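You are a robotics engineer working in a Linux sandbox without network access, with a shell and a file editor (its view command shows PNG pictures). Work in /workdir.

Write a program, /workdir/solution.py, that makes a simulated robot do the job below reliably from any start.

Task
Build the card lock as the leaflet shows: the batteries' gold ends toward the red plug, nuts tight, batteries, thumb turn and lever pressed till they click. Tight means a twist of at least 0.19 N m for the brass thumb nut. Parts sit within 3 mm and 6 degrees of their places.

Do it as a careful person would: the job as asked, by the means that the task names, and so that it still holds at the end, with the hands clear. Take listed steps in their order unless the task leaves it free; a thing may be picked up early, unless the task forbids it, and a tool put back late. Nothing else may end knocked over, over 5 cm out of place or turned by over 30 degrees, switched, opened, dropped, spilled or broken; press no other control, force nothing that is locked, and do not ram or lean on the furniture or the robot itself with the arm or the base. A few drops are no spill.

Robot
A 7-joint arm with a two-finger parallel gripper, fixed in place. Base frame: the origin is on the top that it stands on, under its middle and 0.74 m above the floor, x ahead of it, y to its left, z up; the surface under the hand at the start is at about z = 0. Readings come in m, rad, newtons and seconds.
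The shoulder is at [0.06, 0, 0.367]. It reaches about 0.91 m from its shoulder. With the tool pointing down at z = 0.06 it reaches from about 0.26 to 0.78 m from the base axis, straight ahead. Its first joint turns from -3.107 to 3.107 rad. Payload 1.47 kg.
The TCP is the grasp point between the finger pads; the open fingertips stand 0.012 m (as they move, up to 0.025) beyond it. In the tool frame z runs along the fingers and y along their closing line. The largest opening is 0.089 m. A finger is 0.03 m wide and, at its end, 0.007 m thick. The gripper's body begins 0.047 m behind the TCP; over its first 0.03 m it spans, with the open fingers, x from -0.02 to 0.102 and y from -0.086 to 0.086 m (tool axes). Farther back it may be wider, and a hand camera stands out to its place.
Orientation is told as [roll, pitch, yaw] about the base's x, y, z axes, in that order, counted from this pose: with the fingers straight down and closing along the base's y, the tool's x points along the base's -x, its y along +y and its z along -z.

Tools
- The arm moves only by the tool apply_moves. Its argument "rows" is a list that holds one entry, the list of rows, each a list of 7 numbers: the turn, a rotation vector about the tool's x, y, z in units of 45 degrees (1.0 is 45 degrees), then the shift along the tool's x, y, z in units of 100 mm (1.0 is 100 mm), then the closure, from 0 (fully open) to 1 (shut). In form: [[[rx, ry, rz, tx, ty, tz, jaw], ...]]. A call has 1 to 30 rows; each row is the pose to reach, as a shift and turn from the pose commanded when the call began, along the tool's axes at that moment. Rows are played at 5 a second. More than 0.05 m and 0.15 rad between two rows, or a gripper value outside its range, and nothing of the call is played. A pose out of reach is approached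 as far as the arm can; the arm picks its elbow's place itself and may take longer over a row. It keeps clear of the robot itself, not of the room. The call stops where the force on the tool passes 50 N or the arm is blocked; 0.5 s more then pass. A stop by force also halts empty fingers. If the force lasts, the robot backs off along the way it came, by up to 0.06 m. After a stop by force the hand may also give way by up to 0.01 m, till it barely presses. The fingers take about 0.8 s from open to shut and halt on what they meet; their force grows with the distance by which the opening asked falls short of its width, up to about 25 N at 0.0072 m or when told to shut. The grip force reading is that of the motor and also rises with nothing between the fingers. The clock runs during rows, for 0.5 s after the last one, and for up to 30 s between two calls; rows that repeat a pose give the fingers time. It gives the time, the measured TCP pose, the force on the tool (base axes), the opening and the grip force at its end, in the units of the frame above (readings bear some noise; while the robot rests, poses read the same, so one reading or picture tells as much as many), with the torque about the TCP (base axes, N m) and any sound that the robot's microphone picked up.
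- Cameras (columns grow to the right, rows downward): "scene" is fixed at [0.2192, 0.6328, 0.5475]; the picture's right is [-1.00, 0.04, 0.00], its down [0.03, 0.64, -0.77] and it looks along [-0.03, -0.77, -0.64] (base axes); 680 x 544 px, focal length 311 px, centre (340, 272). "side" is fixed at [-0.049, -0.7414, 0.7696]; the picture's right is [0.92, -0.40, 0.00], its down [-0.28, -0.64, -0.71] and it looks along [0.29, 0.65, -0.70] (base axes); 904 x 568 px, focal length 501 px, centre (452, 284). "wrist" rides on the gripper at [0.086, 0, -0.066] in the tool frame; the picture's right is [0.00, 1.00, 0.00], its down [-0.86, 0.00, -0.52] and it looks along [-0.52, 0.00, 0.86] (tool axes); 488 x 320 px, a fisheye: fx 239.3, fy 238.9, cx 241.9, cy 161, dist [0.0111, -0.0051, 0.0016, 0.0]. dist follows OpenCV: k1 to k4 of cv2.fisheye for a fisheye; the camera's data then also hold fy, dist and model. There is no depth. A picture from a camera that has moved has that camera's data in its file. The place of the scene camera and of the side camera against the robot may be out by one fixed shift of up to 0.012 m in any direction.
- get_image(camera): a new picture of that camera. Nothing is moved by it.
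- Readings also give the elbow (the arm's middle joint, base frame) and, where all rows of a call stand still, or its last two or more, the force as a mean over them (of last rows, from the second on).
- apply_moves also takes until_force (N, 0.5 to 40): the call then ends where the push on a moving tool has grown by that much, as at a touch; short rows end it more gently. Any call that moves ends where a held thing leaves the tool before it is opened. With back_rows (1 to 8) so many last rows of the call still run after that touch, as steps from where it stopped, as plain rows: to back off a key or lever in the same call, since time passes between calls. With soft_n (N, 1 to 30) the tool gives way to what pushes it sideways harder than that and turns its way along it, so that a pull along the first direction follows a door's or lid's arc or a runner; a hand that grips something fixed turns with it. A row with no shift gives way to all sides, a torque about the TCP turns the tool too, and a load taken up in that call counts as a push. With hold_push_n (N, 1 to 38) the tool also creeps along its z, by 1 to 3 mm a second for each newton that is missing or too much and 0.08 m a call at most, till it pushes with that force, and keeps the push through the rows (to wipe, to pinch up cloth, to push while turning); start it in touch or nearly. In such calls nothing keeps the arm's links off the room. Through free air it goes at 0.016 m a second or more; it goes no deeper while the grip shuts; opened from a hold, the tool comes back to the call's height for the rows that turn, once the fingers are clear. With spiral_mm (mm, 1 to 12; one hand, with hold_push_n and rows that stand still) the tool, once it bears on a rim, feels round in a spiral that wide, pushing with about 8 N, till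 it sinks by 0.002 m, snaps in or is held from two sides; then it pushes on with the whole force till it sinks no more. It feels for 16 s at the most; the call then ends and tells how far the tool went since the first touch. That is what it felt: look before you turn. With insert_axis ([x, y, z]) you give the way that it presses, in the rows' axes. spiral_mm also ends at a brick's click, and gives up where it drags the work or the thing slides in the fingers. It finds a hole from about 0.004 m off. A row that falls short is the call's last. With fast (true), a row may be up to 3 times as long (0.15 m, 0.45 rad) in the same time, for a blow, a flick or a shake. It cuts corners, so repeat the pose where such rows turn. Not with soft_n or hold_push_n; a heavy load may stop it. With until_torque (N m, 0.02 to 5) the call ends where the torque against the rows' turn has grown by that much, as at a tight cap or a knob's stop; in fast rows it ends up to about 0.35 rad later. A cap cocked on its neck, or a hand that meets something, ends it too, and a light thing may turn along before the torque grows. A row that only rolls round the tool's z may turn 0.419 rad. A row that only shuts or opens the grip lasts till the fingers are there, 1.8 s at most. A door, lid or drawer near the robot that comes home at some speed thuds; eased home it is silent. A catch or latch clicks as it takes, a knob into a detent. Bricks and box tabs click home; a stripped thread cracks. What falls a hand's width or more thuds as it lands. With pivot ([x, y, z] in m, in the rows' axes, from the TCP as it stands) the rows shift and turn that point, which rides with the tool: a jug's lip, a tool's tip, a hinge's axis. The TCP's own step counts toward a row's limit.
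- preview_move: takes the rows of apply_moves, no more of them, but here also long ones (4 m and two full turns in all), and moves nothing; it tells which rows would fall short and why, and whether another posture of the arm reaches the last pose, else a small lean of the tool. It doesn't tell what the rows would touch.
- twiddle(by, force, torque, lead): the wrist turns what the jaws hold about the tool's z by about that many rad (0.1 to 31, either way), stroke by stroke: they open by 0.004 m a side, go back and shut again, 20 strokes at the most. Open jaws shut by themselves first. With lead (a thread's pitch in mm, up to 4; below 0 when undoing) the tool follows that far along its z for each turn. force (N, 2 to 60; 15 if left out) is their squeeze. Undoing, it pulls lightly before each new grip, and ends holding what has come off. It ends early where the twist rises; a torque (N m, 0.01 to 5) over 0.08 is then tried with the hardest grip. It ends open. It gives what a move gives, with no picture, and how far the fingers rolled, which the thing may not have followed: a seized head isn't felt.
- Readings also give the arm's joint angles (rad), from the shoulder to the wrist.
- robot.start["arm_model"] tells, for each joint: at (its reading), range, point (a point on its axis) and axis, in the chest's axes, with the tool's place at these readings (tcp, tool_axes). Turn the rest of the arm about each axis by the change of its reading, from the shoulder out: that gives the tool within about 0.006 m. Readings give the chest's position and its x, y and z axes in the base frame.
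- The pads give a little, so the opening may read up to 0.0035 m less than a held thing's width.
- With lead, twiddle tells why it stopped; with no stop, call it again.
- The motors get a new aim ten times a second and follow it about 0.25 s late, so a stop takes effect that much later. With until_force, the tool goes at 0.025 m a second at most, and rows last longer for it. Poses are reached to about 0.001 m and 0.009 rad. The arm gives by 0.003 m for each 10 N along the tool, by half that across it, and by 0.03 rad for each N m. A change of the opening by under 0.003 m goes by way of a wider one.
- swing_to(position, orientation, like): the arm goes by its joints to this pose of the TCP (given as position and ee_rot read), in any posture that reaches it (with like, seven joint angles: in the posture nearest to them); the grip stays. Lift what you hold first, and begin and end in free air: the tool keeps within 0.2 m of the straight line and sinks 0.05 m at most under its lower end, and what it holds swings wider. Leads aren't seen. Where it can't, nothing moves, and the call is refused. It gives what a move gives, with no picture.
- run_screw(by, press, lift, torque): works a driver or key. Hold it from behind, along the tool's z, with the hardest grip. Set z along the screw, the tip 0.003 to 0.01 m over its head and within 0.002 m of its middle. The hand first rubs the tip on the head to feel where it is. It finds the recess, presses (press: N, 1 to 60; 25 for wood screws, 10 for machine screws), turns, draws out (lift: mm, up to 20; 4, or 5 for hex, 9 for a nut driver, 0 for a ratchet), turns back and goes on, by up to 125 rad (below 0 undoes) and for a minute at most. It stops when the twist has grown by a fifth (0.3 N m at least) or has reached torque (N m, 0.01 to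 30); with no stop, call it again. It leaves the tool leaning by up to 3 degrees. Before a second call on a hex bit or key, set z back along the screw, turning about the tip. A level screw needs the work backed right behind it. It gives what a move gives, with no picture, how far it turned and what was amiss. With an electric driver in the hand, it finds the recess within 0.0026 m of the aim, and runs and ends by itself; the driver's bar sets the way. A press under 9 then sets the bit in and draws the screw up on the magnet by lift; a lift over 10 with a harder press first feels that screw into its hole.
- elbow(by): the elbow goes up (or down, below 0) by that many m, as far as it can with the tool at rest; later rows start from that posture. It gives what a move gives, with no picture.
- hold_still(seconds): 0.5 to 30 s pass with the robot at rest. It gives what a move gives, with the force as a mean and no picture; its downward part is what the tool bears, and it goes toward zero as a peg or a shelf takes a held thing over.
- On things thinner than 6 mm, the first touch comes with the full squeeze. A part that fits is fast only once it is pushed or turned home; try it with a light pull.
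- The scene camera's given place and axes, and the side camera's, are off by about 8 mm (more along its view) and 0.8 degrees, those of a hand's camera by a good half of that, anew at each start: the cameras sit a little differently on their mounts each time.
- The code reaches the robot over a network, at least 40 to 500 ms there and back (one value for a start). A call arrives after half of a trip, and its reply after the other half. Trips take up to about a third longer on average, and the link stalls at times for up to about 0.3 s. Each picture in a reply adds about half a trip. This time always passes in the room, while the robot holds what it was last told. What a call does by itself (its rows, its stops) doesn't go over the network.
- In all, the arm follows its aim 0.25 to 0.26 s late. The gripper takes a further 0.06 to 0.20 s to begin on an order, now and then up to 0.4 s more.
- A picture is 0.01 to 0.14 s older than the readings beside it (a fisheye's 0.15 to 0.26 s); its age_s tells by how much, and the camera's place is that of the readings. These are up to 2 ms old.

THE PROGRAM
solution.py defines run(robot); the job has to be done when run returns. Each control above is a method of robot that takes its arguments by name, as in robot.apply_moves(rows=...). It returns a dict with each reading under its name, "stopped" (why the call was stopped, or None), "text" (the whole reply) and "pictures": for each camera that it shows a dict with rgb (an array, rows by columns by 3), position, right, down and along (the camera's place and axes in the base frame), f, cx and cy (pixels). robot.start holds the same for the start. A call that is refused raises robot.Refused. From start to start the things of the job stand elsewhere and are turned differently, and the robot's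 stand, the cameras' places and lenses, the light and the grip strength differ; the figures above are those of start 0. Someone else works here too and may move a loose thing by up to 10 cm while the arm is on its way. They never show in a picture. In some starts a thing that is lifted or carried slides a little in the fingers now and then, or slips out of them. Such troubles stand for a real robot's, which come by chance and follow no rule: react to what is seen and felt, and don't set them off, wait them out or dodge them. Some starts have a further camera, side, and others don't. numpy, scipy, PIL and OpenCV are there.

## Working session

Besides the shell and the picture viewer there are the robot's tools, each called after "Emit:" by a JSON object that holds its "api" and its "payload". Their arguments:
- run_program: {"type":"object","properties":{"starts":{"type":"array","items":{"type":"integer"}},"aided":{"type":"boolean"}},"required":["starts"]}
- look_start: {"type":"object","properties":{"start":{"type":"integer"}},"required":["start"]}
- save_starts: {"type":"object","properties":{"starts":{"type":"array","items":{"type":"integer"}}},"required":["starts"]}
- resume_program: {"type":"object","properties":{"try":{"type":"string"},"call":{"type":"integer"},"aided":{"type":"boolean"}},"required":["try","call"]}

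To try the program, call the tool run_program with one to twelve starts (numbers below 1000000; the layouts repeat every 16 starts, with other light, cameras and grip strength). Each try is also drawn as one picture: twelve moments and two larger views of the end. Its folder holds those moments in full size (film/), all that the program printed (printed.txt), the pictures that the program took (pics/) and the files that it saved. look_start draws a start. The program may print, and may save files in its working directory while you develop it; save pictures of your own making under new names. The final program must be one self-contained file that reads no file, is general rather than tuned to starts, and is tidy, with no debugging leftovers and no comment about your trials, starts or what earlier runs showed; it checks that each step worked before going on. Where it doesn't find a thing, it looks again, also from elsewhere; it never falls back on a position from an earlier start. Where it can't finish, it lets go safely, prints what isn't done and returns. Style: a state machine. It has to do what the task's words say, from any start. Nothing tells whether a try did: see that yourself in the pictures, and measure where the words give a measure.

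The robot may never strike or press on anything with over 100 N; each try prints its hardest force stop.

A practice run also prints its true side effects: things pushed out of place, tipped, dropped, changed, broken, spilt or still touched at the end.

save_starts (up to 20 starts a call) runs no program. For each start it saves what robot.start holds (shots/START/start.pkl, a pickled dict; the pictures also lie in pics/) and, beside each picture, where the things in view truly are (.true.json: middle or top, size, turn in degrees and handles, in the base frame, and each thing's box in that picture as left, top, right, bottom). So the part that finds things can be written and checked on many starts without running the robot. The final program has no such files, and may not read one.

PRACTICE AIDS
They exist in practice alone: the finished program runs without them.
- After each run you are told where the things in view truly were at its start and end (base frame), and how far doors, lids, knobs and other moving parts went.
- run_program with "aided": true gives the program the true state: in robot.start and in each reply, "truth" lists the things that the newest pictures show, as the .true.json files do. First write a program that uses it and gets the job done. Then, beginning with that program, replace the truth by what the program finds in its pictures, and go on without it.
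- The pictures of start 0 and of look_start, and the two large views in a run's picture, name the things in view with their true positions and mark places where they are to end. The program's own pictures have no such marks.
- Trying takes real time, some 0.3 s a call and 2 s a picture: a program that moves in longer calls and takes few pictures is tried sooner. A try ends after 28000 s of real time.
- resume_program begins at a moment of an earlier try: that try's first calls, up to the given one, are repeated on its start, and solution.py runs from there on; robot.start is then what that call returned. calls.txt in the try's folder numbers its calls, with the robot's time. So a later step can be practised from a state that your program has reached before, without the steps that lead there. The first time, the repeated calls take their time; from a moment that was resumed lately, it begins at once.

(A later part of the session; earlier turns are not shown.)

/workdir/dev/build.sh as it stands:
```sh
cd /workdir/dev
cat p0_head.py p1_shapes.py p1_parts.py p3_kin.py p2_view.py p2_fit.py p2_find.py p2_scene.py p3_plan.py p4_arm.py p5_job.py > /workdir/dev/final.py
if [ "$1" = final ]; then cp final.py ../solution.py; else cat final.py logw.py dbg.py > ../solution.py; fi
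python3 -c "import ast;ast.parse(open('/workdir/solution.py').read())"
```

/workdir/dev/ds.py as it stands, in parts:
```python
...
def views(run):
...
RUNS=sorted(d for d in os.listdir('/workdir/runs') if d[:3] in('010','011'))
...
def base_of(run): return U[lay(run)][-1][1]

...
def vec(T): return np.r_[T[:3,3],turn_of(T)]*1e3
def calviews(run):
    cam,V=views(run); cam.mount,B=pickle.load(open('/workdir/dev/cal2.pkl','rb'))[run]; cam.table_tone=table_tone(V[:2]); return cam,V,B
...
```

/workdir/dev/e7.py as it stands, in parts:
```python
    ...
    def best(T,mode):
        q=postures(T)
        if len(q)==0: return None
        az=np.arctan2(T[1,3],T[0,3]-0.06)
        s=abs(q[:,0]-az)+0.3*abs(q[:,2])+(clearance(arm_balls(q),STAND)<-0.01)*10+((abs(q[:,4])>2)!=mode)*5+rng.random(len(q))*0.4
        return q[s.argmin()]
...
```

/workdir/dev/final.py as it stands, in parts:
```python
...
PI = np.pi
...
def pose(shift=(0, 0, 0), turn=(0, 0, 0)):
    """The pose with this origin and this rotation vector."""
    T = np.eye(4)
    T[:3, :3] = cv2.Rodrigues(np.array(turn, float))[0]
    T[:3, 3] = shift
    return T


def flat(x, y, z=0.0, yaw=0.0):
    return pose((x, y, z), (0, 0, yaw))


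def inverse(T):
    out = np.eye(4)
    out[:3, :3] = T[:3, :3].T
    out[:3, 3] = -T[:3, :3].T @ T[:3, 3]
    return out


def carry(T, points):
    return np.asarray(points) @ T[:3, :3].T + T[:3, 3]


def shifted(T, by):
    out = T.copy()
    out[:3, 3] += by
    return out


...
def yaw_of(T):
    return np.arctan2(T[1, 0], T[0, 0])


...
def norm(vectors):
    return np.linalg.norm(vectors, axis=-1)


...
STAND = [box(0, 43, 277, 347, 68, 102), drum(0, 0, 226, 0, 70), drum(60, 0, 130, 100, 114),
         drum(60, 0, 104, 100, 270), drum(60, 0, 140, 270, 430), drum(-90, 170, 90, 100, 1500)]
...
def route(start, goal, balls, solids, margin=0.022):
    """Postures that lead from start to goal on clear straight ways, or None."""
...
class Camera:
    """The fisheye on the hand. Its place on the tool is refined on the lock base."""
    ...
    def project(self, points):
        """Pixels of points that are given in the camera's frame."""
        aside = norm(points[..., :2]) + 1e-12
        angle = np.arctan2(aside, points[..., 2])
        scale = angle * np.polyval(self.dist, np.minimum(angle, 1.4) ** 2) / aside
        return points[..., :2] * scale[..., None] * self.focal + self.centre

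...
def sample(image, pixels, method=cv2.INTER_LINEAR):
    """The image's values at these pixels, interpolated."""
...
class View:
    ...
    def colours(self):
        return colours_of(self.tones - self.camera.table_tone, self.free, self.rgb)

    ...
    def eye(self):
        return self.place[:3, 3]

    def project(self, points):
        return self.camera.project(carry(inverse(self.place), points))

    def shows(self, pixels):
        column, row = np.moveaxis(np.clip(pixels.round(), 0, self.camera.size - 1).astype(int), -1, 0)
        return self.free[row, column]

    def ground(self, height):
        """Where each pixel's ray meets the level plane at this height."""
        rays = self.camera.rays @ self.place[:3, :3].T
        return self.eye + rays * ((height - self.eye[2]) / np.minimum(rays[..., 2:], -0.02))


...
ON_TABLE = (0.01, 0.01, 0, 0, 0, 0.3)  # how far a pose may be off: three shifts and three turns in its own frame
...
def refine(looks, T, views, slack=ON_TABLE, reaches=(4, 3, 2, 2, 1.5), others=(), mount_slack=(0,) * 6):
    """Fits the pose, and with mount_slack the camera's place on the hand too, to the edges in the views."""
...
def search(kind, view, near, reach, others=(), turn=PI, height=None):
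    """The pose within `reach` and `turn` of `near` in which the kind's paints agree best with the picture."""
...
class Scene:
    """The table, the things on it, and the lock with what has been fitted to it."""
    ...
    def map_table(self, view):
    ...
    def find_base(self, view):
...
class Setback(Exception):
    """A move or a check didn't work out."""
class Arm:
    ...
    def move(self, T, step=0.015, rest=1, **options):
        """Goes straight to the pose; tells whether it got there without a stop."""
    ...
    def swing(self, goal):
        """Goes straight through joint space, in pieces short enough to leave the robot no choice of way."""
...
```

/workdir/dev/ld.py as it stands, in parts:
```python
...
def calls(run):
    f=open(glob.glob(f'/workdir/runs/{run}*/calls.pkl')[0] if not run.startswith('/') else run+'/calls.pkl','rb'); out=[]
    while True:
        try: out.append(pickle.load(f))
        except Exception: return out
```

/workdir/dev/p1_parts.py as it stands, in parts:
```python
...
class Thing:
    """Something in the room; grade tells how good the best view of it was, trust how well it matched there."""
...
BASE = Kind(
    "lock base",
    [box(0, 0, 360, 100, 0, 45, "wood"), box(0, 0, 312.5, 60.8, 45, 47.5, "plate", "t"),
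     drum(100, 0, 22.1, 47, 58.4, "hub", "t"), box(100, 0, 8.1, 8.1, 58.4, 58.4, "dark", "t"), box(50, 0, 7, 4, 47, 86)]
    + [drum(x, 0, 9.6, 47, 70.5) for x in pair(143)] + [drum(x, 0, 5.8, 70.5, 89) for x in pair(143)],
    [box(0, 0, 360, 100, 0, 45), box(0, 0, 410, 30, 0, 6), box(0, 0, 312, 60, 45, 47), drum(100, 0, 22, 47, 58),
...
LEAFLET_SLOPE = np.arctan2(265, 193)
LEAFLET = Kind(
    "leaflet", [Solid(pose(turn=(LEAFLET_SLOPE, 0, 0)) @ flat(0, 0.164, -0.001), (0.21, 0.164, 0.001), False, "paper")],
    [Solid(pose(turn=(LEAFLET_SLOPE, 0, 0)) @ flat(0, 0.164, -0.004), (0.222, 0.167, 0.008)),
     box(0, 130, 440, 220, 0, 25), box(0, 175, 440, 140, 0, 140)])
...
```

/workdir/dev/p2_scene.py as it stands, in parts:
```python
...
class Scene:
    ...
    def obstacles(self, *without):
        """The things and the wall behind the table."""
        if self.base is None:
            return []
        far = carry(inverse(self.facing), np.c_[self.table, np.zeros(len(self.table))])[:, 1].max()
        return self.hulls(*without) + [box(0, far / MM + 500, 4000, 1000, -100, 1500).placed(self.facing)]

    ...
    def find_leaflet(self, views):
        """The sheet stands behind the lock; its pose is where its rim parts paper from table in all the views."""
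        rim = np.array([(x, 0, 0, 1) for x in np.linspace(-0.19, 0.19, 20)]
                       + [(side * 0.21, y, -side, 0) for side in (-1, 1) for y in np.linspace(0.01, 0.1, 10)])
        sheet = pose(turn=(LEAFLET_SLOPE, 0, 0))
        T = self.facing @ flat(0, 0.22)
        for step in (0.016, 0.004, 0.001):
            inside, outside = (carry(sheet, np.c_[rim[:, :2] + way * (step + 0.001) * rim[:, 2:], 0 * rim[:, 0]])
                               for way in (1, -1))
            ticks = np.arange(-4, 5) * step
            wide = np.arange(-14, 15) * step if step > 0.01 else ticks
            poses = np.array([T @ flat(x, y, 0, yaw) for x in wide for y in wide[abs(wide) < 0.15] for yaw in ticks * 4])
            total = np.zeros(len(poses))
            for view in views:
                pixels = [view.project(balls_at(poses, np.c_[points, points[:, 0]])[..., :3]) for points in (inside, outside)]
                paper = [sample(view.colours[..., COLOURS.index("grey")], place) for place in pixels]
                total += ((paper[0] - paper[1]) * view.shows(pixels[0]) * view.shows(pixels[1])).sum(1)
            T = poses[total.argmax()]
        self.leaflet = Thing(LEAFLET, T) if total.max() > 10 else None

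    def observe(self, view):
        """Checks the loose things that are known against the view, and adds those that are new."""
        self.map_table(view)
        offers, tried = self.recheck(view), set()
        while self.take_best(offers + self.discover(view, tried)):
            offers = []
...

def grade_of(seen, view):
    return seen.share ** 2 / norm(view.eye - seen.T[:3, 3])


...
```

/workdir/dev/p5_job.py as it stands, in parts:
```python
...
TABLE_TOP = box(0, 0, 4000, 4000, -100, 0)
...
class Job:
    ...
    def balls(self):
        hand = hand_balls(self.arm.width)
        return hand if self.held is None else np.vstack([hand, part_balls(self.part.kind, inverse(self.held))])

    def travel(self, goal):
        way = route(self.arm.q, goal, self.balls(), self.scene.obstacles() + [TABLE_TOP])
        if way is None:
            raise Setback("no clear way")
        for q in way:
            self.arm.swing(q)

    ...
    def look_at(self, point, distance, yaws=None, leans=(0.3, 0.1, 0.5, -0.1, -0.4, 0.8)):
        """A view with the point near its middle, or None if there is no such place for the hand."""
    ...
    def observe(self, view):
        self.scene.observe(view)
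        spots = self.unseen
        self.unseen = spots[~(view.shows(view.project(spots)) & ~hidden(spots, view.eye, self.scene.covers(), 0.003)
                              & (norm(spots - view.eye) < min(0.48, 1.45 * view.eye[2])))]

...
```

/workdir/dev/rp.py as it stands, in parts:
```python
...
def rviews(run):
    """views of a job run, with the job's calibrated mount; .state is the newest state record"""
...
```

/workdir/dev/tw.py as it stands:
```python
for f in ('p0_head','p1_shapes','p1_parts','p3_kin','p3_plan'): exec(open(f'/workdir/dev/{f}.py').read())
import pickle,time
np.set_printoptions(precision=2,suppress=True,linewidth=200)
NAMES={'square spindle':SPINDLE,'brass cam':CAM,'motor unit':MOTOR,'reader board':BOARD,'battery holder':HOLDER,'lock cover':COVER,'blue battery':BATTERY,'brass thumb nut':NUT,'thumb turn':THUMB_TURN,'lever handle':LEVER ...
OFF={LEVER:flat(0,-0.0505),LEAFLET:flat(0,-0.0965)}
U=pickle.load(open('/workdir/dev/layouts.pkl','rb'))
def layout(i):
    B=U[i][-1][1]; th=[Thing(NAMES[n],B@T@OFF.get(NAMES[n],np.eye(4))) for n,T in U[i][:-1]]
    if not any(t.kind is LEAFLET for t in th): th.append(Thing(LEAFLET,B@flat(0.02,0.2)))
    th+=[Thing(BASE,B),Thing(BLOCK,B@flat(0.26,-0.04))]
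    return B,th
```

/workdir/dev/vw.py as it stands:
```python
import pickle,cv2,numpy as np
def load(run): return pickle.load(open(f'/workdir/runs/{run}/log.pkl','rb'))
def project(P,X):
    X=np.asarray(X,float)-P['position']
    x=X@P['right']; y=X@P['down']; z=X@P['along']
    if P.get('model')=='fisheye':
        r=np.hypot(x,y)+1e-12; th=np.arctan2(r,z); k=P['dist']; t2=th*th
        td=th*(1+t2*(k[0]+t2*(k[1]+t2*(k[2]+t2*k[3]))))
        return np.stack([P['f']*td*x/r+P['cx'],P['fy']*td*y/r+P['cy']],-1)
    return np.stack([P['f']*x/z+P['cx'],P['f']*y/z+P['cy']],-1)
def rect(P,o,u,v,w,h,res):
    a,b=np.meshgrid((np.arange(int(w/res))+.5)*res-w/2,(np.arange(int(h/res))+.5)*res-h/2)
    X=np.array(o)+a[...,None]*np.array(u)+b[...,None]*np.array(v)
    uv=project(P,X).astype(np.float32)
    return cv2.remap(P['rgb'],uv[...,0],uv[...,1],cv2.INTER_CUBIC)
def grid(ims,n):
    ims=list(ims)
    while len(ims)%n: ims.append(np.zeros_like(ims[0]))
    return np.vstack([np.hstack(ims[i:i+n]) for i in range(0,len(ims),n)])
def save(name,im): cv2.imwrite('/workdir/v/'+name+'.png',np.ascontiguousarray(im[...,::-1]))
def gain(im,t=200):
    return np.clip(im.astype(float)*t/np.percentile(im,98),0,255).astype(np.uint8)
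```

```bash
cd /workdir && cat dev/p5_job.py dev/logw.py dev/dbg.py dev/ld.py dev/rp.py
```

```text
# ---------------------------------------------------------------- the job

TABLE_TOP = box(0, 0, 4000, 4000, -100, 0)
HOVER = 0.012


class Job:
    """The state machine. Each state is a method that returns the next one."""

    def __init__(self, robot):
        self.arm, self.camera, self.scene = Arm(robot), Camera(robot.start), Scene()
        self.rng, self.todo, self.views = np.random.default_rng(0), list(STEPS), []
        self.part = self.grasp = self.held = self.target = None
        self.unseen, self.setbacks = None, 0

    def run(self):
        state = self.find_lock
        while state:
            try:
                state = state()
            except Setback as setback:
                print("setback:", setback)
                return

    # ------------------------------------------------------------ getting about and looking

    def balls(self):
        hand = hand_balls(self.arm.width)
        return hand if self.held is None else np.vstack([hand, part_balls(self.part.kind, inverse(self.held))])

    def travel(self, goal):
        way = route(self.arm.q, goal, self.balls(), self.scene.obstacles() + [TABLE_TOP])
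        if way is None:
            raise Setback("no clear way")
        for q in way:
            self.arm.swing(q)

    def view(self):
        return View(self.camera, self.arm.picture(), self.arm.at, self.arm.width)

    def look_at(self, point, distance, yaws=None, leans=(0.3, 0.1, 0.5, -0.1, -0.4, 0.8)):
        """A view with the point near its middle, or None if there is no such place for the hand."""
        solids, balls, best = self.scene.obstacles() + [TABLE_TOP], self.balls(), (np.inf, None)
        ahead = carry(self.camera.mount, np.array([0, -0.13, 0.99]) * distance)
        yaws = azimuth_of(point) + PI + np.arange(-3, 5) * PI / 4 if yaws is None else yaws
        for (rank, lean), yaw in itertools.product(enumerate(leans), yaws):
            T = flat(0, 0, 0, yaw) @ pose(turn=(0, lean, 0)) @ FINGERS_DOWN
            T = shifted(T, point - T[:3, :3] @ ahead)
            screens = [solid for solid in self.scene.covers() if solid.distance(point) > 0.015]
            if (0.2 * rank < best[0] and clearance(balls_at(T, balls), solids) > 0.025
                    and not hidden(point[None], (T @ self.camera.mount)[:3, 3], screens, -0.008)[0]):
                q, cost = best_posture(T, balls, solids, None, 0.012)
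                if q is not None and cost + 0.2 * rank + 0.1 * norm(q - self.arm.q) < best[0]:
                    best = (cost + 0.2 * rank + 0.1 * norm(q - self.arm.q), q)
        if best[1] is None:
            return None
        self.travel(best[1])
        return self.view()

    def observe(self, view):
        self.scene.observe(view)
        spots = self.unseen
        self.unseen = spots[~(view.shows(view.project(spots)) & ~hidden(spots, view.eye, self.scene.covers(), 0.003)
                              & (norm(spots - view.eye) < min(0.48, 1.45 * view.eye[2])))]

    # ------------------------------------------------------------ states: getting to know the room

    def find_lock(self):
        arm, scene = self.arm, self.scene
        arm.open_to(WIDEST)
        arm.must_move(shifted(arm.aim, UP * max(0, 0.32 - arm.aim[2, 3])), step=0.04, rest=0)
        for azimuth, radius in ((-0.6, 0.3), (0.6, 0.3), (0, 0.3), (-1.3, 0.35), (1.3, 0.35), (-0.5, 0.45), (0.5, 0.45)):
            view = self.look_at(carry(flat(*SHOULDER[:2], 0, azimuth), (radius, 0, 0)), 0.42, [azimuth + PI], [0.2])
            self.views += [view] * (view is not None)
            if len(self.views) > 1:
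                self.camera.table_tone = table_tone(self.views)
                for view in self.views:
                    scene.map_table(view)
                    scene.find_base(view)
                if scene.base:
                    scene.find_leaflet(self.views)
                    return self.calibrate
        raise Setback("the lock base wasn't found")

    def calibrate(self):
        """Looks at the base from several sides, and fits its pose and the camera's place on the hand together."""
        scene, camera = self.scene, self.camera
        for x, yaw in ((0.08, 0), (0.08, PI / 2), (0.08, PI), (-0.08, PI), (-0.08, PI / 2), (-0.08, 0)):
            yaws = yaw_of(scene.facing) + yaw + np.array([0, 0.4, -0.4])
            view = self.look_at(carry(scene.facing, (x, 0, 0.047)), 0.19, yaws, [0])
            self.views += [view] * (view is not None)
        given, best = camera.mount, None
        for offset in sorted(itertools.product(np.arange(-2, 3) * 0.007, repeat=2), key=norm):
            camera.mount = given @ flat(*offset)
            fit = refine(BASE.looks, scene.base.T, self.views, ON_TABLE, (12, 10, 8, 6, 4, 3, 2, 2, 1.5), STAND,
                         (0.006,) * 3 + (0.012,) * 3)
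            if best is None or fit.match > best[0].match:
                best = (fit, camera.mount)
            if fit.match > 0.85:
                break
        fit, camera.mount = best
        if fit.match < 0.6:
            raise Setback("the lock base doesn't match its pictures")
        scene.base.T, scene.table = fit.T, scene.table[:0]
        scene.find_leaflet(self.views)
        self.unseen = spots_in_reach()
        for view in self.views:
            scene.map_table(view)
        for view in self.views:
            self.observe(view)
        return self.survey

    def survey(self):
        """Looks where it hasn't yet, and closely at what is in doubt, until every part still needed is known."""
        scene = self.scene
        needed = [step.kind if step.kind is not SPINDLE else BLOCK for step in self.todo]
        missing = [kind for kind in needed if sum(thing.is_sure for thing in scene.of_kind(kind)) < needed.count(kind)]
        if not missing:
            return self.choose
        doubtful = [thing for kind in missing for thing in scene.of_kind(kind) if not thing.is_sure and thing.visits < 2]
        spots = self.unseen[[scene.on_table(spot) for spot in self.unseen]]
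        if doubtful:
            doubtful[0].visits += 1
            point, distance = doubtful[0].T[:3, 3] + 0.01 * UP, 0.27 - 0.04 * doubtful[0].visits
        elif len(spots):
            weights = np.exp(-norm(spots - scene.base.T[:3, 3]) / 0.4)
            point, distance = spots[((norm(spots[:, None] - spots) < 0.17) @ weights).argmax()], 0.34
            self.unseen = self.unseen[norm(self.unseen - point) > 0.035]
        else:
            raise Setback(f"no {missing[0].name} was found")
        view = self.look_at(point, distance)
        if view:
            self.observe(view)
        return self.survey

    # ------------------------------------------------------------ states: fetching a part

    def choose(self):
        """Picks the part and the grasp for the next step."""
        if not self.todo:
            return None
        step, scene = self.todo[0], self.scene
        plans = []
        for thing in [thing for thing in scene.of_kind(BLOCK if step.kind is SPINDLE else step.kind) if thing.is_sure]:
            plans += [(cost, thing, *rest) for cost, *rest in self.plans_for(step, thing)]
        if not plans:
            raise Setback(f"no grasp for the {step.kind.name}")
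        _, self.source, self.grasp, entry, self.target = min(plans, key=lambda plan: plan[0])
        self.arm.jaw = float(1 - self.grasp.opening / WIDEST)
        self.travel(entry)
        return self.approach

    def part_at(self, thing):
        if thing.kind is BLOCK:
            return Thing(SPINDLE, thing.T @ flat(0, 0, 0.004))
        lifted = any(solid.distance(thing.T[:3, 3]) < 0 for tray in self.scene.of_kind(TRAY) for solid in tray.hull()[:1])
        return Thing(thing.kind, flat(*thing.T[:2, 3], 0.004 * lifted, yaw_of(thing.T)))

    def seat_for(self, step, grasp):
        """The cheapest of the step's seats for a part held like this: its cost, its pose and the posture above it."""
        around = [thing for thing in self.scene.fitted if step.kind is BATTERY and thing.kind in (HOLDER, BATTERY)]
        solids, best = self.scene.obstacles(*around), (np.inf, None, None)
        for seat in seats_of(step, self.scene.base.T):
            T = seat @ grasp.hold
            q, cost = way_in(T, shifted(T, UP * (step.rise + HOVER)), grasp.width + 0.006, solids)
            best = (cost, seat, q) if cost < best[0] else best
        return best

    def plans_for(self, step, thing):
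        part = self.part_at(thing)
        solids = self.scene.obstacles(thing) + placed(BLOCK.hull[:1], thing.T) * (thing.kind is BLOCK)
        for grasp in exact_grasps(step.kind):
            T = part.T @ grasp.hold
            entry, cost = way_in(T, backed_off(T), grasp.opening, solids)
            if entry is not None:
                seat_cost, seat, _ = self.seat_for(step, grasp)
                if seat is not None:
                    yield grasp.cost + cost + seat_cost + 0.05 * norm(entry - self.arm.q), grasp, entry, seat

    def approach(self):
        """Measures the part from close by, twice on the way down, and follows it if it has moved a little."""
        arm, scene, thing = self.arm, self.scene, self.source
        arm.open_to(self.grasp.opening)
        for distance in (0.025, 0.0):
            planned = self.part_at(thing).T
            thing.grade = 0
            self.observe(self.view())
            if thing not in scene.things or norm((thing.T - planned)[:2, 3]) > 0.005:
                arm.must_move(backed_off(planned @ self.grasp.hold), rest=0)
                return self.survey
            thing.T = nearest_twin(thing.kind, thing.T, planned)
            self.part = self.part_at(thing)
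            T = self.part.T @ self.grasp.hold
            if distance:
                arm.must_move(backed_off(T, distance + 0.02), rest=0)
                arm.must_move(backed_off(T, distance), step=0.01, until_force=6.0)
        arm.must_move(arm.corrected(backed_off(T, 0.004)), step=0.004, until_force=6.0)
        arm.move(arm.corrected(T), step=0.002, until_force=4.0)
        return self.take

    def take(self):
        arm, part, grasp = self.arm, self.part, self.grasp
        held = inverse(arm.at) @ part.T
        arm.open_to(0)
        if not -0.0045 < arm.width - grasp.width < 0.002:
            raise Setback(f"the fingers closed to {arm.width / MM:.0f} mm on the {part.kind.name}")
        self.held = centred(part.kind, held, grasp)
        if self.source.kind is not BLOCK:
            self.scene.things.remove(self.source)
        arm.must_move(shifted(arm.aim, UP * 0.02), step=0.005, rest=0)
        arm.must_move(shifted(arm.aim, UP * 0.04))
        self.view()
        return self.bring

    # ------------------------------------------------------------ states: fitting a part

    def bring(self):
        step = self.todo[0]
        _, self.target, q = self.seat_for(step, self.grasp)
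        self.travel(q)
        self.arm.move(self.arm.aim)
        self.view()
        return self.insert

    def height_left(self):
        return (self.arm.at @ self.held)[2, 3] - self.target[2, 3]

    def insert(self):
        arm, step = self.arm, self.todo[0]
        T = self.target @ inverse(self.held)
        arm.must_move(arm.corrected(shifted(T, UP * (step.rise + 0.006))), step=0.004)
        arm.must_move(arm.corrected(shifted(T, UP * (step.rise + 0.002))), step=0.002)
        arm.move(arm.corrected(shifted(T, -UP * 0.003)), step=0.0015, until_force=5.0)
        if self.height_left() > 0.002 and step.kind not in (BATTERY, NUT):
            arm.move(arm.aim, rest=5, hold_push_n=15.0, spiral_mm=3.0)
        self.view()
        return self.release

    def release(self):
        arm, step = self.arm, self.todo[0]
        if step.kind is NUT:
            for _ in range(3):
                arm.call("twiddle", by=31.0, force=15.0, torque=0.25, lead=1.0)
                arm.aim = arm.at.copy()
                if "twist" in arm.text:
                    break
        arm.open_to(self.grasp.width + 0.008)
        self.held = None
        arm.must_move(shifted(arm.aim, UP * 0.05))
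        self.view()
        if step.kind in (BATTERY, THUMB_TURN, LEVER):
            arm.open_to(0)
            top = self.target @ flat(0, 0, step.kind.height + fingertip(0), yaw_of(self.grasp.hold @ FINGERS_DOWN)) @ FINGERS_DOWN
            arm.must_move(shifted(top, UP * 0.03))
            arm.move(shifted(top, -UP * 0.012), step=0.0015, until_force=3.0)
            arm.move(shifted(top, -UP * 0.012), step=0.001, until_force=30.0)
            arm.must_move(shifted(top, UP * 0.05))
            arm.open_to(0.06)
            self.view()
        self.scene.fitted.append(Thing(step.kind, self.target))
        self.todo.pop(0)
        return self.survey


def run(robot):
    Job(robot).run()


import pickle as _pickle, time as _time
np.set_printoptions(precision=2,suppress=True,linewidth=200)
class Logged:
    """dev only: records every call"""
    def __init__(s,robot):
        s._r=robot; s.start=robot.start; s.Refused=robot.Refused; s.tag=''; s.n=0
        s.f=open('calls.pkl','wb'); _pickle.dump(('start',{},dict(robot.start),'',0),s.f); s.truth=robot.start.get('truth')
    def __getattr__(s,name):
        fn=getattr(s._r,name)
        def call(**kw):
            t=_time.time()
            try: r=fn(**kw)
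            except s._r.Refused as e:
                _pickle.dump((name,kw,str(e),s.tag,_time.time()-t),s.f); s.f.flush(); raise
            s.n+=1
            if r.get('truth') is not None and r.get('pictures'): s.truth=r['truth']
            _pickle.dump((name,kw,dict(r),s.tag,_time.time()-t),s.f); s.f.flush()
            return r
        return call


import os as _os
_NAMES={'square spindle':SPINDLE,'brass cam':CAM,'motor unit':MOTOR,'reader board':BOARD,'battery holder':HOLDER,'lock cover':COVER,'blue battery':BATTERY,'brass thumb nut':NUT,'thumb turn':THUMB_TURN,'lever handle':LEVER}
_log=open('log.txt','w')
def _say(*a): print(*a,file=_log,flush=True)
_STD={'stopped','text','time','position','ee_rot','ft_force','wrist_torque','grip_width','grip_force','joint angles','elbow',"joints allow a turn about the tool's z of",'chest position','chest axes','truth','pictures'}
def run(robot):
    robot=Logged(robot); job=Job(robot); note=job.arm.note; cur=['']
    def noted(reply):
        note(reply); a=job.arm; extra={k:v for k,v in reply.items() if k not in _STD}
        if cur[0] in _VERBOSE or a.stopped or extra:
            s=f'    #{robot.n} t{reply["time"]:.0f} z{a.at[2,3]*1e3:.1f} F{a.force.round()} w{a.width*1e3:.1f}'
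            if job.target is not None and job.held is not None:
                D=inverse(job.target)@a.at@job.held; s+=f' d{(D[:3,3]*1e3).round(1)} r{(turn_of(D)*1e3).round()}'
            _say(s,(a.stopped or '')[:150],extra or '')
    job.arm.note=noted
    def wrap_state(name):
        f=getattr(job,name)
        def g(*a,**k):
            cur[0]=name; kind=job.todo[0].kind.name if job.todo else ''; robot.tag=(name,kind,len(job.todo))
            _say(f'#{robot.n}',name,kind)
            _pickle.dump(('state',{},dict(mount=job.camera.mount,tone=job.camera.table_tone,base=job.scene.base and job.scene.base.T,held=job.held,target=job.target,part=job.part and job.part.T,grasp=job.grasp and tuple(job.grasp),things=[(t.kind.name,t.T,t.grade,t.trust) for t in job.scene.things]),robot.tag,0),robot.f)
            try: return f(*a,**k)
            except Setback as e: _say('  SETBACK',e); raise
        g.__name__=name; setattr(job,name,g)
    for name in _STATES: wrap_state(name)
    job.run()
_STATES='find_lock calibrate survey choose approach take bring insert release'.split()
_VERBOSE=('insert','release')
import pickle,glob
def calls(run):
    f=open(glob.glob(f'/workdir/runs/{run}*/calls.pkl')[0] if not run.startswith('/') else run+'/calls.pkl','rb'); out=[]
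    while True:
        try: out.append(pickle.load(f))
        except Exception: return out
exec(open('/workdir/dev/ds.py').read())
def rviews(run):
    """views of a job run, with the job's calibrated mount; .state is the newest state record"""
    C=calls(run); cam=Camera(C[0][2]); last=C[0][2]; V=[]; st=None; n=0
    for name,kw,r,tag,_ in C[1:]:
        if name=='state': st=r; continue
        if not isinstance(r,dict): continue
        n+=1
        if 'position' in r: last=r
        if name=='get_image':
            v=View(cam,r['pictures']['wrist']['rgb'],tool_pose(last),last['grip_width']); v.tag=tag; v.index=n; v.state=st; v.width=last['grip_width']
            v.truth=[(NAMES[t['name']],tpose(t),t) for t in r.get('truth') or [] if t['name'] in NAMES]; V.append(v)
    cam.given=cam.mount; cam.mount=st['mount']; cam.table_tone=st['tone']
    return cam,V,st
```

```bash
cd /workdir && cat dev/ds.py && ls runs && cat runs/012_start55/log.txt | head -20 && cat runs/012_start53/log.txt | head
```

```text
exec(open('/workdir/dev/tw.py').read()); exec(open('/workdir/dev/p2_view.py').read()); exec(open('/workdir/dev/p2_fit.py').read()); exec(open('/workdir/dev/p2_find.py').read()); exec(open('/workdir/dev/p2_scene.py').read())
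from ld import *
from vw import grid,save,gain
def tpose(t): return flat(*t['centre'][:2],t['foot_top_z'][0],np.radians(t['yaw']))@OFF.get(NAMES[t['name']],np.eye(4))
def views(run):
    C=calls(run); cam=Camera(C[0][2]); last=C[0][2]; V=[]
    for i,(name,kw,r,tag,_) in enumerate(C[1:]):
        if not isinstance(r,dict): continue
        if 'position' in r: last=r
        if name=='get_image' and 'wrist' in r['pictures']:
            v=View(cam,r['pictures']['wrist']['rgb'],tool_pose(last),last['grip_width']); v.tag=tag; v.index=i+1
            v.truth=[(NAMES[t['name']],tpose(t),t) for t in r.get('truth') or [] if t['name'] in NAMES]; V.append(v)
    return cam,V
def masked(v):
    im=v.rgb.copy(); e=v.free^(cv2.erode(v.free.astype(np.uint8),np.ones((3,3)))>0); im[e]=(255,0,255); return im
import os
RUNS=sorted(d for d in os.listdir('/workdir/runs') if d[:3] in('010','011'))
def lay(run): return int(run.split('start')[1])%16
def base_of(run): return U[lay(run)][-1][1]

def overlay(v,items,z=3,crop=None,others=()):
    im=gain(cv2.resize(v.rgb,None,fx=z,fy=z,interpolation=cv2.INTER_CUBIC),235).copy(); P=[]
    for looks,T in items:
        px=seen_edges(looks,T,v,others)[1]; P.append(px)
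        for u in px: cv2.circle(im,tuple(np.round((u+.5)*z-.5).astype(int)),1 if z>5 else 0,(255,0,0),-1)
    if crop:
        c=(v.project(carry(items[0][1],items[0][0][0].T[:3,3]))*z).astype(int).clip(0,[488*z,320*z]); im=np.pad(im,((crop,crop),(crop,crop),(0,0)))[c[1]+crop//2:c[1]+crop//2+crop,c[0]+crop//2:c[0]+crop//2+crop]
    return np.ascontiguousarray(im)
def vec(T): return np.r_[T[:3,3],turn_of(T)]*1e3
def calviews(run):
    cam,V=views(run); cam.mount,B=pickle.load(open('/workdir/dev/cal2.pkl','rb'))[run]; cam.table_tone=table_tone(V[:2]); return cam,V,B
def ortho(v,T,w,h,res):
    a,b=np.meshgrid((np.arange(int(w/res))+.5)*res-w/2,h/2-(np.arange(int(h/res))+.5)*res)
    return gain(sample(v.rgb,v.project(carry(T,np.dstack([a,b,a*0]))),cv2.INTER_CUBIC),225)

PAL=np.array([(190,170,120),(120,105,70),(220,220,220),(30,30,30),(0,60,255),(0,200,0),(255,0,0),(255,220,0),(200,90,30),(255,170,255)])
def classes(v): return ((v.colours@PAL)*np.where(v.free,1,.4)[...,None]).clip(0,255).astype(np.uint8)
002_start12
003_start0
004_start16
004_start32
005_start0
006_start16
007_start16
008_start8
009_start8
010_start48
010_start50
010_start57
010_start62
011_start49
011_start51
011_start52
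011_start53
011_start54
011_start55
011_start56
011_start58
011_start59
011_start60
011_start61
011_start63
012_start53
012_start55
#0 find_lock motor unit
    #1 t1 z341.5 F[-0.  0.  1.] w88.7  {'mean force': [-0.08, -0.31, -0.16]}
    #2 t2 z341.5 F[-0.  0. -1.] w88.7  {'mean force': [0.07, -0.08, -0.27]}
#8 calibrate motor unit
  SETBACK the lock base doesn't match its pictures
#0 find_lock motor unit
    #1 t1 z313.3 F[-0. -0. -1.] w88.8  {'mean force': [0.07, 0.03, -0.26]}
#6 calibrate motor unit
#17 survey motor unit
#20 survey motor unit
#24 survey motor unit
#26 survey motor unit
#28 survey motor unit
#30 survey motor unit
#30 survey motor unit
```

```bash
cd /workdir && cat dev/tw.py; cat dev/t18.py | head -40; cat > dev/t30.py <<'E'
exec(open('/workdir/dev/rp.py').read())
import time
for run in ('012_start53','012_start55'):
    cam,V,st=rviews(run); print(run,len(V),[v.tag[0] for v in V[:9]])
    print(' base err',vec(inverse(base_of(run))@st['base']).round(1),' mount',vec(inverse(cam.given)@cam.mount).round(1))
cal=pickle.load(open('/workdir/dev/cal2.pkl','rb'))
for run in RUNS:
    cam,V=views(run); print(run,vec(inverse(cam.mount)@cal[run][0]).round(1))
E
cd dev && python3 t30.py
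```

```text
for f in ('p0_head','p1_shapes','p1_parts','p3_kin','p3_plan'): exec(open(f'/workdir/dev/{f}.py').read())
import pickle,time
np.set_printoptions(precision=2,suppress=True,linewidth=200)
NAMES={'square spindle':SPINDLE,'brass cam':CAM,'motor unit':MOTOR,'reader board':BOARD,'battery holder':HOLDER,'lock cover':COVER,'blue battery':BATTERY,'brass thumb nut':NUT,'thumb turn':THUMB_TURN,'lever handle':LEVER,'leaflet':LEAFLET}
OFF={LEVER:flat(0,-0.0505),LEAFLET:flat(0,-0.0965)}
U=pickle.load(open('/workdir/dev/layouts.pkl','rb'))
def layout(i):
    B=U[i][-1][1]; th=[Thing(NAMES[n],B@T@OFF.get(NAMES[n],np.eye(4))) for n,T in U[i][:-1]]
    if not any(t.kind is LEAFLET for t in th): th.append(Thing(LEAFLET,B@flat(0.02,0.2)))
    th+=[Thing(BASE,B),Thing(BLOCK,B@flat(0.26,-0.04))]
    return B,th
exec(open('ds.py').read())
import sys
cv2.setNumThreads(1)
for run in RUNS[int(sys.argv[1])::int(sys.argv[2])]:
    cam,V,B=calviews(run); S=Scene(); t0=time.time(); m=cam.mount; cam.mount=Camera(calls(run)[0][2]).mount
    for v in V[:2]: S.map_table(v); S.find_base(v)
    cam.mount=m
    out=f'{run[4:]} base {vec(inverse(B)@S.base.T)[[0,1,5]].round()} {S.base.grade:.2f}'; S.base.T=B; S.table=S.table[:0]
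    S.find_leaflet(V[:7]); LT=[T for v in V for k,T,t in v.truth if k is LEAFLET][0]
    out+=f' leaf {vec(inverse(LT)@S.leaflet.T)[[0,1,5]].round()} {time.time()-t0:.1f}s'; t0=time.time()
    truth={}
    for i,v in enumerate(V):
        S.observe(v)
        if i==6:
            out+=f' wall {(S.obstacles()[-1].T@inverse(flat(0,.5,.7)))[:2,3]@B[:2,1]-B[:2,3]@B[:2,1]:.3f} {time.time()-t0:.1f}s'
            cnt={k.name:len(S.of_kind(k)) for k,*_ in TELLTALES if len(S.of_kind(k))!=k.count}; out+=f' counts {cnt}'
        if v.tag[0]=='pre' and v.tag[1]!='spindle':
            c=[x for x in v.truth if x[0].name==v.tag[1]]
            if not c: continue
            k,T,t=min(c,key=lambda x:norm(x[1][:2,3]-v.tool[:2,3]))
            c=S.of_kind(k)
            if not c: out+=f'\n   none {k.name} {i}'; continue
            th=min(c,key=lambda x:norm(x.T[:2,3]-T[:2,3])); d=vec(inverse(T)@th.T); d[5]=wrap(d[5]/1e3,2*PI/k.repeats)*1e3*(k is not NUT)
            if norm(d[:2])>1.3 or abs(d[5])>(150 if k is THUMB_TURN else 45 if k is CAM else 40): out+=f'\n   off {k.name} {i} {d[[0,1,5]].round(1)} g{th.grade:.1f} t{th.trust:.2f}'
    cnt={k.name:[(round(float(t.grade),1),round(float(t.trust),2),*(t.T[:2,3]*1e3).round().astype(int).tolist()) for t in S.of_kind(k)] for k,*_ in TELLTALES if len(S.of_kind(k))!=k.count}
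    print(out,'\n   end',cnt,f'{time.time()-t0:.0f}s',flush=True)
012_start53 59 ['find_lock', 'find_lock', 'calibrate', 'calibrate', 'calibrate', 'calibrate', 'calibrate', 'survey', 'survey']
 base err [ 0.  -0.2  0.   0.   0.  -1. ]  mount [-1.1  2.1  4.4 -2.3 -8.4  2.2]
012_start55 7 ['find_lock', 'find_lock', 'calibrate', 'calibrate', 'calibrate', 'calibrate', 'calibrate']
 base err [1.9 8.7 0.  0.  0.  7.1]  mount [0. 0. 0. 0. 0. 0.]
010_start48 [-2.8 -1.7 -5.1 -3.6 -1.4 -5.3]
010_start50 [ 0.2  0.4  7.6  4.  -7.9  5.7]
010_start57 [ 1.   0.4 -1.2  6.5  0.9  6.5]
010_start62 [ -6.2  -1.4  -2.8  -0.3   0.7 -12.3]
011_start49 [-5.4  4.5  2.6  6.7 -1.3 -0.5]
011_start51 [ 1.2  3.5 -6.4 -2.1 -9.5  1.4]
011_start52 [ 2.5  3.2  1.  10.8 -6.3 -5.5]
011_start53 [-1.5  2.4  4.4 -1.3 -6.5  0.1]
011_start54 [-0.1 -0.6 -2.1  6.2  4.3 -2.3]
011_start55 [ 1.6  1.   3.1 -8.7 -1.2  7.1]
011_start56 [ 3.3  6.5  2.9 -9.5 -7.6 -1.3]
011_start58 [  3.6   0.5 -11.3   3.3   1.   -1.7]
011_start59 [  3.3   3.4   0.2 -11.8   4.9   8.4]
011_start60 [ -0.7  -3.   10.6   3.2  -3.2 -10.3]
011_start61 [-1.2 12.1 -3.8  0.8 -3.6  2.6]
011_start63 [-0.9 -3.1  1.9 -2.6  0.8  3.4]
```

```bash
cd /workdir/dev && cat > t31.py <<'E'
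exec(open('/workdir/dev/rp.py').read())
import time,sys
cv2.setNumThreads(1)
def calibrate(cam,T,V,near):
    # linear first guess from the colours
    rows,rhs=[],[]
    for v in near:
        seen=search(BASE,v,T,0.025,STAND,0.03,0.047)
        p=v.ground(0.047)[140,244]
        d=(carry(seen.T@inverse(T),p)-p)[:2]
        rows.append(np.c_[np.eye(2),-v.tool[:2,:2]]); rhs.append(d)
    x=np.linalg.lstsq(np.vstack(rows+[0.2*np.eye(4)]),np.r_[np.concatenate(rhs),np.zeros(4)],rcond=None)[0]
    return shifted(T,np.r_[x[:2],0]),flat(*x[2:])@cam.mount
rng=np.random.default_rng(int(sys.argv[1]))
for run in ['012_start53','012_start55']+RUNS[int(sys.argv[1])::2]:
    if run[:3]=='012':
        cam,V,st=rviews(run); V=V[:7]; true=pickle.load(open('cal2.pkl','rb'))['011'+run[3:]][0]; B=base_of(run); near=V[2:7]
    else:
        cam,V,B=calviews(run); true=cam.mount; near=[v for v in V if v.tag[0]=='base']; V=V[:2]+near
    out=[]
    for trial in range(3):
        cam.mount=true@pose(rng.normal(0,.005,3),rng.normal(0,.007,3)); S=Scene()
        for v in V[:2]: S.map_table(v); S.find_base(v)
        T,cam.mount=calibrate(cam,S.base.T,V,near)
        fit=refine(BASE.looks,T,V,ON_TABLE,(10,8,6,4,3,2,2,1.5),STAND,(0.006,)*3+(0.012,)*3)
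        out.append(f'{vec(inverse(B)@S.base.T)[[0,1]].round()}{vec(inverse(B)@T)[[0,1]].round()} {fit.match:.2f} {norm(vec(inverse(B)@fit.T)[:2]):.1f}')
    print(run,len(near),' | '.join(out),flush=True)
E
(python3 t31.py 0 > /tmp/a0 2>&1 &  python3 t31.py 1 > /tmp/a1 2>&1; wait); cat /tmp/a0 /tmp/a1
```

```text
012_start53 5 [-1.  1.][1. 2.] 0.93 0.2 | [-0. -9.][ 4. -3.] 0.93 0.2 | [-10.   8.][ 3. -2.] 0.93 0.2
012_start55 5 [-1.  2.][ 0. -1.] 0.83 0.4 | [ 3. -1.][ 3. -1.] 0.83 0.4 | [-2.  8.][-0.  1.] 0.83 0.4
Traceback (most recent call last):
  File "/workdir/dev/t31.py", line 24, in <module>
    T,cam.mount=calibrate(cam,S.base.T,V,near)
                ~~~~~~~~~^^^^^^^^^^^^^^^^^^^^^
  File "/workdir/dev/t31.py", line 12, in calibrate
    x=np.linalg.lstsq(np.vstack(rows+[0.2*np.eye(4)]),np.r_[np.concatenate(rhs),np.zeros(4)],rcond=None)[0]
                                                            ~~~~~~~~~~~~~~^^^^^
ValueError: need at least one array to concatenate
012_start53 5 [ 2. -9.][-0. -1.] 0.93 0.2 | [-4. -0.][0. 0.] 0.93 0.2 | [-2.  5.][1. 1.] 0.93 0.2
012_start55 5 [1. 2.][ 0. -0.] 0.83 0.3 | [-7. 18.][-0.  1.] 0.83 0.3 | [18.  6.][1. 0.] 0.83 0.4
Traceback (most recent call last):
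  File "/workdir/dev/t31.py", line 24, in <module>
    T,cam.mount=calibrate(cam,S.base.T,V,near)
                ~~~~~~~~~^^^^^^^^^^^^^^^^^^^^^
  File "/workdir/dev/t31.py", line 12, in calibrate
    x=np.linalg.lstsq(np.vstack(rows+[0.2*np.eye(4)]),np.r_[np.concatenate(rhs),np.zeros(4)],rcond=None)[0]
                                                            ~~~~~~~~~~~~~~^^^^^
ValueError: need at least one array to concatenate
```

```bash
cd /workdir/dev && python3 -c "
exec(open('rp.py').read())
for r in (RUNS[0],RUNS[5]):
    cam,V,B=calviews(r); print([v.tag for v in V[:12]])
"; sed -i "s/near=\[v for v in V if v.tag\[0\]=='base'\]/near=[v for v in V if 'base' in str(v.tag)]/" t31.py; (python3 t31.py 0 > /tmp/a0 2>&1 &  python3 t31.py 1 > /tmp/a1 2>&1; wait); cat /tmp/a0 /tmp/a1
```

```text
['first', 'first', 'survey', 'survey', 'survey', 'survey', 'survey', 'base', 'base', 'base', 'base', 'base']
['first', 'first', 'survey', 'survey', 'survey', 'survey', 'survey', 'base', 'base', 'base', 'base', 'base']
012_start53 5 [-1.  1.][1. 2.] 0.93 0.2 | [-0. -9.][ 4. -3.] 0.93 0.2 | [-10.   8.][ 3. -2.] 0.93 0.2
012_start55 5 [-1.  2.][ 0. -1.] 0.83 0.4 | [ 3. -1.][ 3. -1.] 0.83 0.4 | [-2.  8.][-0.  1.] 0.83 0.4
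010_start48 6 [-11.   1.][-1.  1.] 0.93 0.0 | [  6. -11.][ 0. -0.] 0.93 0.0 | [  3. -14.][ 1. -1.] 0.93 0.0
010_start57 6 [-9.  4.][-0. -0.] 0.92 0.0 | [-0.  6.][-2. -0.] 0.92 0.0 | [  1. -18.][ 1. -0.] 0.92 0.0
011_start49 6 [-0. -1.][-2.  0.] 0.88 0.0 | [-6. -9.][2. 0.] 0.88 0.0 | [-7.  4.][-1.  1.] 0.87 0.0
011_start52 6 [-5. -7.][ 2. -0.] 0.93 0.0 | [ 2. -1.][ 2. -1.] 0.93 0.0 | [-2.  4.][-1. -0.] 0.93 0.0
011_start54 6 [-10.   6.][-0. -1.] 0.92 0.0 | [7. 2.][-3.  2.] 0.92 0.0 | [-1. -9.][1. 0.] 0.92 0.0
011_start56 6 [-8.  2.][ 1. -0.] 0.93 0.0 | [ 4. -7.][ 0. -0.] 0.93 0.0 | [-12.   2.][1. 1.] 0.93 0.0
011_start59 6 [-1.  1.][ 2. -1.] 0.88 0.0 | [ 1. -3.][ 2. -0.] 0.87 0.0 | [10. -4.][ 2. -2.] 0.87 0.0
011_start61 6 [-3.  0.][-1.  1.] 0.93 0.0 | [12. -2.][-0.  1.] 0.93 0.0 | [-4.  4.][ 1. -1.] 0.93 0.0
012_start53 5 [ 2. -9.][-0. -1.] 0.93 0.2 | [-4. -0.][0. 0.] 0.93 0.2 | [-2.  5.][1. 1.] 0.93 0.2
012_start55 5 [1. 2.][ 0. -0.] 0.83 0.3 | [-7. 18.][-0.  1.] 0.83 0.3 | [18.  6.][1. 0.] 0.83 0.4
010_start50 6 [-4. 13.][-0.  1.] 0.91 0.0 | [1. 6.][-1.  0.] 0.91 0.0 | [ 2. -8.][-1.  0.] 0.91 0.0
010_start62 6 [-3.  5.][-1.  1.] 0.84 0.0 | [ 5. -4.][ 2. -1.] 0.84 0.0 | [7. 1.][ 1. -1.] 0.84 0.0
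011_start51 6 [-5.  4.][-0. -0.] 0.92 0.0 | [-5.  7.][-0.  1.] 0.92 0.0 | [ 4. -5.][ 0. -0.] 0.92 0.0
011_start53 6 [ 5. -6.][ 0. -0.] 0.94 0.0 | [-1.  4.][ 1. -0.] 0.94 0.0 | [-4. -1.][-0. -0.] 0.94 0.0
011_start55 6 [ 7. -5.][-0. -1.] 0.87 0.0 | [-1.  3.][0. 1.] 0.87 0.0 | [21.  1.][2. 0.] 0.87 0.0
011_start58 6 [-8. -1.][ 1. -0.] 0.88 0.0 | [-4.  0.][ 0. -0.] 0.88 0.0 | [7. 8.][-0.  1.] 0.88 0.0
011_start60 6 [1. 4.][-0.  0.] 0.95 0.0 | [ 2. -0.][ 0. -1.] 0.95 0.0 | [-2. -3.][ 4. -2.] 0.95 0.0
011_start63 6 [3. 1.][-1.  0.] 0.92 0.0 | [-0.  4.][-0.  0.] 0.92 0.0 | [-8. -2.][ 2. -1.] 0.92 0.0
```

```bash
cd /workdir/dev && python3 - <<'E'
import re
s=open('p5_job.py').read()
a=s.index('        for x, yaw in ((0.08, 0), (0.08, PI / 2)'); b=s.index('        scene.base.T, scene.table = fit.T')
s=s[:a]+'''        near = []
        for x, yaw in ((0.08, 0), (0.08, PI / 2), (0.08, PI), (-0.08, PI), (-0.08, PI / 2), (-0.08, 0)):
            yaws = yaw_of(scene.facing) + yaw + np.array([0, 0.4, -0.4])
            view = self.look_at(carry(scene.facing, (x, 0, 0.047)), 0.19, yaws, [0])
            near += [view] * (view is not None)
        self.views += near
        fit = fit_base_and_mount(scene.base.T, near, self.views)
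        if fit.match < 0.6:
            raise Setback("the lock base doesn't match its pictures")
'''+s[b:]
s=s.replace("        scene, camera = self.scene, self.camera\n        near = []","        scene, near = self.scene, []")
open('p5_job.py','w').write(s)
s=open('p2_scene.py').read()
s=s.replace('''def grade_of(seen, view):''','''def fit_base_and_mount(T, near, views):
    """Fits the base and the camera's place on the hand together: first by the colours in the near views, then by edges."""
    camera, rows, offsets = views[0].camera, [0.2 * np.eye(4)], [np.zeros(4)]
    for view in near:
        middle = view.ground(0.047)[tuple(camera.size[::-1] // 2)]
        seen = search(BASE, view, T, 0.025, STAND, 0.03, 0.047)
        rows.append(np.c_[np.eye(2), -view.tool[:2, :2]])
        offsets.append((carry(seen.T @ inverse(T), middle) - middle)[:2])
    shifts = np.linalg.lstsq(np.vstack(rows), np.concatenate(offsets), rcond=None)[0]
    camera.mount = flat(*shifts[2:]) @ camera.mount
    return refine(BASE.looks, shifted(T, (*shifts[:2], 0)), views, ON_TABLE, (10, 8, 6, 4, 3, 2, 2, 1.5), STAND,
                  (0.006,) * 3 + (0.012,) * 3)


def grade_of(seen, view):''')
a=s.index('        rim = np.array([(x, 0, 0, 1)'); b=s.index('    def observe(self, view):')
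s=s[:a]+'''        rim = np.array([(x, 0, 0, 1) for x in np.linspace(-0.19, 0.19, 20)]
                       + [(side * 0.21, y, -side, 0) for side in (-1, 1) for y in np.linspace(0.01, 0.1, 10)])
        face = np.array(list(itertools.product(np.linspace(-0.19, 0.19, 9), (0.025, 0.05, 0.08, 0.12))))
        sheet = pose(turn=(LEAFLET_SLOPE, 0, 0))
        T = self.facing @ flat(0, 0.22)
        for step in (0.016, 0.004, 0.001):
            inside, outside = (rim[:, :2] + way * (step + 0.001) * rim[:, 2:] for way in (1, -1))
            points = carry(sheet, np.pad(np.vstack([inside, outside, face]), ((0, 0), (0, 1))))
            ticks = np.arange(-4, 5) * step
            wide = np.arange(-12, 13) * step if step > 0.01 else ticks
            turns = ticks[abs(ticks) < 0.05] * 4
            poses = np.array([T @ flat(x, y, 0, yaw) for x in wide for y in wide[abs(wide) < 0.13] for yaw in turns])
            total = np.zeros(len(poses))
            for view in views:
                pixels = view.project(points @ poses[:, :3, :3].transpose(0, 2, 1) + poses[:, None, :3, 3])
                shown = np.split(view.shows(pixels), [len(rim), 2 * len(rim)], 1)
                table = np.split(sample(view.colours[..., :2].sum(-1), pixels), [len(rim), 2 * len(rim)], 1)
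                total += ((table[1] - table[0]) * shown[0] * shown[1]).sum(1) - 2 * (table[2] * shown[2]).sum(1)
            T = poses[total.argmax()]
        self.leaflet = Thing(LEAFLET, T) if total.max() > 5 else None
        self._lt = total.max()

'''+s[b:]
open('p2_scene.py','w').write(s)
E
cat > t32.py <<'E'
exec(open('/workdir/dev/rp.py').read())
import time,sys
cv2.setNumThreads(1)
for run in (['012_start53','012_start55']+RUNS)[int(sys.argv[1])::2]:
    if run[:3]=='012':
        cam,V,st=rviews(run); V=V[:7]; true=pickle.load(open('cal2.pkl','rb'))['011'+run[3:]][0]; B=base_of(run); near=V[2:7]
    else:
        cam,V,B=calviews(run); true=cam.mount; near=[v for v in V if 'base' in str(v.tag)]
    LT=[T for v in V for k,T,t in v.truth if k is LEAFLET][0]
    V=V[:2]+near; S=Scene(); cam.mount=Camera(calls(run)[0][2]).mount
    for v in V[:2]: S.map_table(v); S.find_base(v)
    S.find_leaflet(V[:2]); out=f'{run} {S.leaflet and vec(inverse(LT)@S.leaflet.T)[[0,1,5]].round()} {S._lt:.0f}'
    cam.mount=true; S.base.T=B; t=time.time(); S.find_leaflet(V)
    print(out,f'| {S.leaflet and vec(inverse(LT)@S.leaflet.T)[[0,1,5]].round()} {S._lt:.0f} {time.time()-t:.1f}s',flush=True)
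E
(python3 t32.py 0 > /tmp/a0 2>&1 &  python3 t32.py 1 > /tmp/a1 2>&1; wait); cat /tmp/a0 /tmp/a1
```

```text
012_start53 [-7.  1. 19.] 23 | [-4.  0. 12.] 84 0.5s
010_start48 [  3.  -3. -18.] 28 | [ 1.  1. -6.] 99 0.5s
010_start57 [-13.  -3.   3.] 32 | [-13.   2.  -8.] 79 0.5s
011_start49 [-3. -2. 17.] 17 | [-12.   1.   8.] 96 0.5s
011_start52 [-11.  -1.  -6.] 33 | [ 4.  1. -5.] 112 0.5s
011_start54 [-10.  -3. -15.] 22 | [-4.  2.  7.] 110 0.5s
011_start56 [-3.  9. -5.] 29 | [8. 1. 2.] 99 0.5s
011_start59 [4. 7. 6.] 20 | [-6.  1. -6.] 89 0.5s
011_start61 [2. 8. 3.] 25 | [-6.  2.  1.] 98 0.5s
012_start55 [-8.  6.  1.] 21 | [-5.  2.  2.] 102 0.5s
010_start50 [-10.   1.  11.] 20 | [-7.  0.  7.] 47 0.5s
010_start62 [15. -1.  1.] 23 | [-4.  0. 10.] 97 0.5s
011_start51 [-3.  1. 14.] 20 | [-7.  2. -5.] 99 0.5s
011_start53 [-9.  1. 15.] 23 | [-4.  1. 13.] 94 0.5s
011_start55 [-9.  6.  1.] 30 | [-6.  2.  7.] 89 0.5s
011_start58 [ -6. -11.  -8.] 20 | [-9.  1.  0.] 100 0.6s
011_start60 [-12.  12.  11.] 21 | [-5.  2.  8.] 102 0.5s
011_start63 [-14.   0.   6.] 34 | [-11.   1.   7.] 101 0.5s
```

```bash
cd /workdir/dev && sed -i '/self._lt = total.max()/d' p2_scene.py && python3 - <<'E'
s=open('p5_job.py').read()
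s=s.replace('''    def travel(self, goal):
        way = route(self.arm.q, goal, self.balls(), self.scene.obstacles() + [TABLE_TOP])
        if way is None:
            raise Setback("no clear way")
        for q in way:
            self.arm.swing(q)
''','''    def travel(self, goal):
        """Goes to the posture, and tells whether there was a clear way to it."""
        way = route(self.arm.q, goal, self.balls(), self.scene.obstacles() + [TABLE_TOP])
        for q in way or []:
            self.arm.swing(q)
        return way is not None
''')
s=s.replace('''        if best[1] is None:
            return None
        self.travel(best[1])
        return self.view()
''','''        return self.view() if best[1] is not None and self.travel(best[1]) else None
''')
s=s.replace('''        self.travel(entry)
''','''        if not self.travel(entry):
            raise Setback("no clear way")
''')
s=s.replace('''        self.travel(q)
        self.arm.move(self.arm.aim)''','''        if not self.travel(q):
            raise Setback("no clear way")
        self.arm.move(self.arm.aim)''')
open('p5_job.py','w').write(s)
E
bash build.sh
```

```text
(no output)
```

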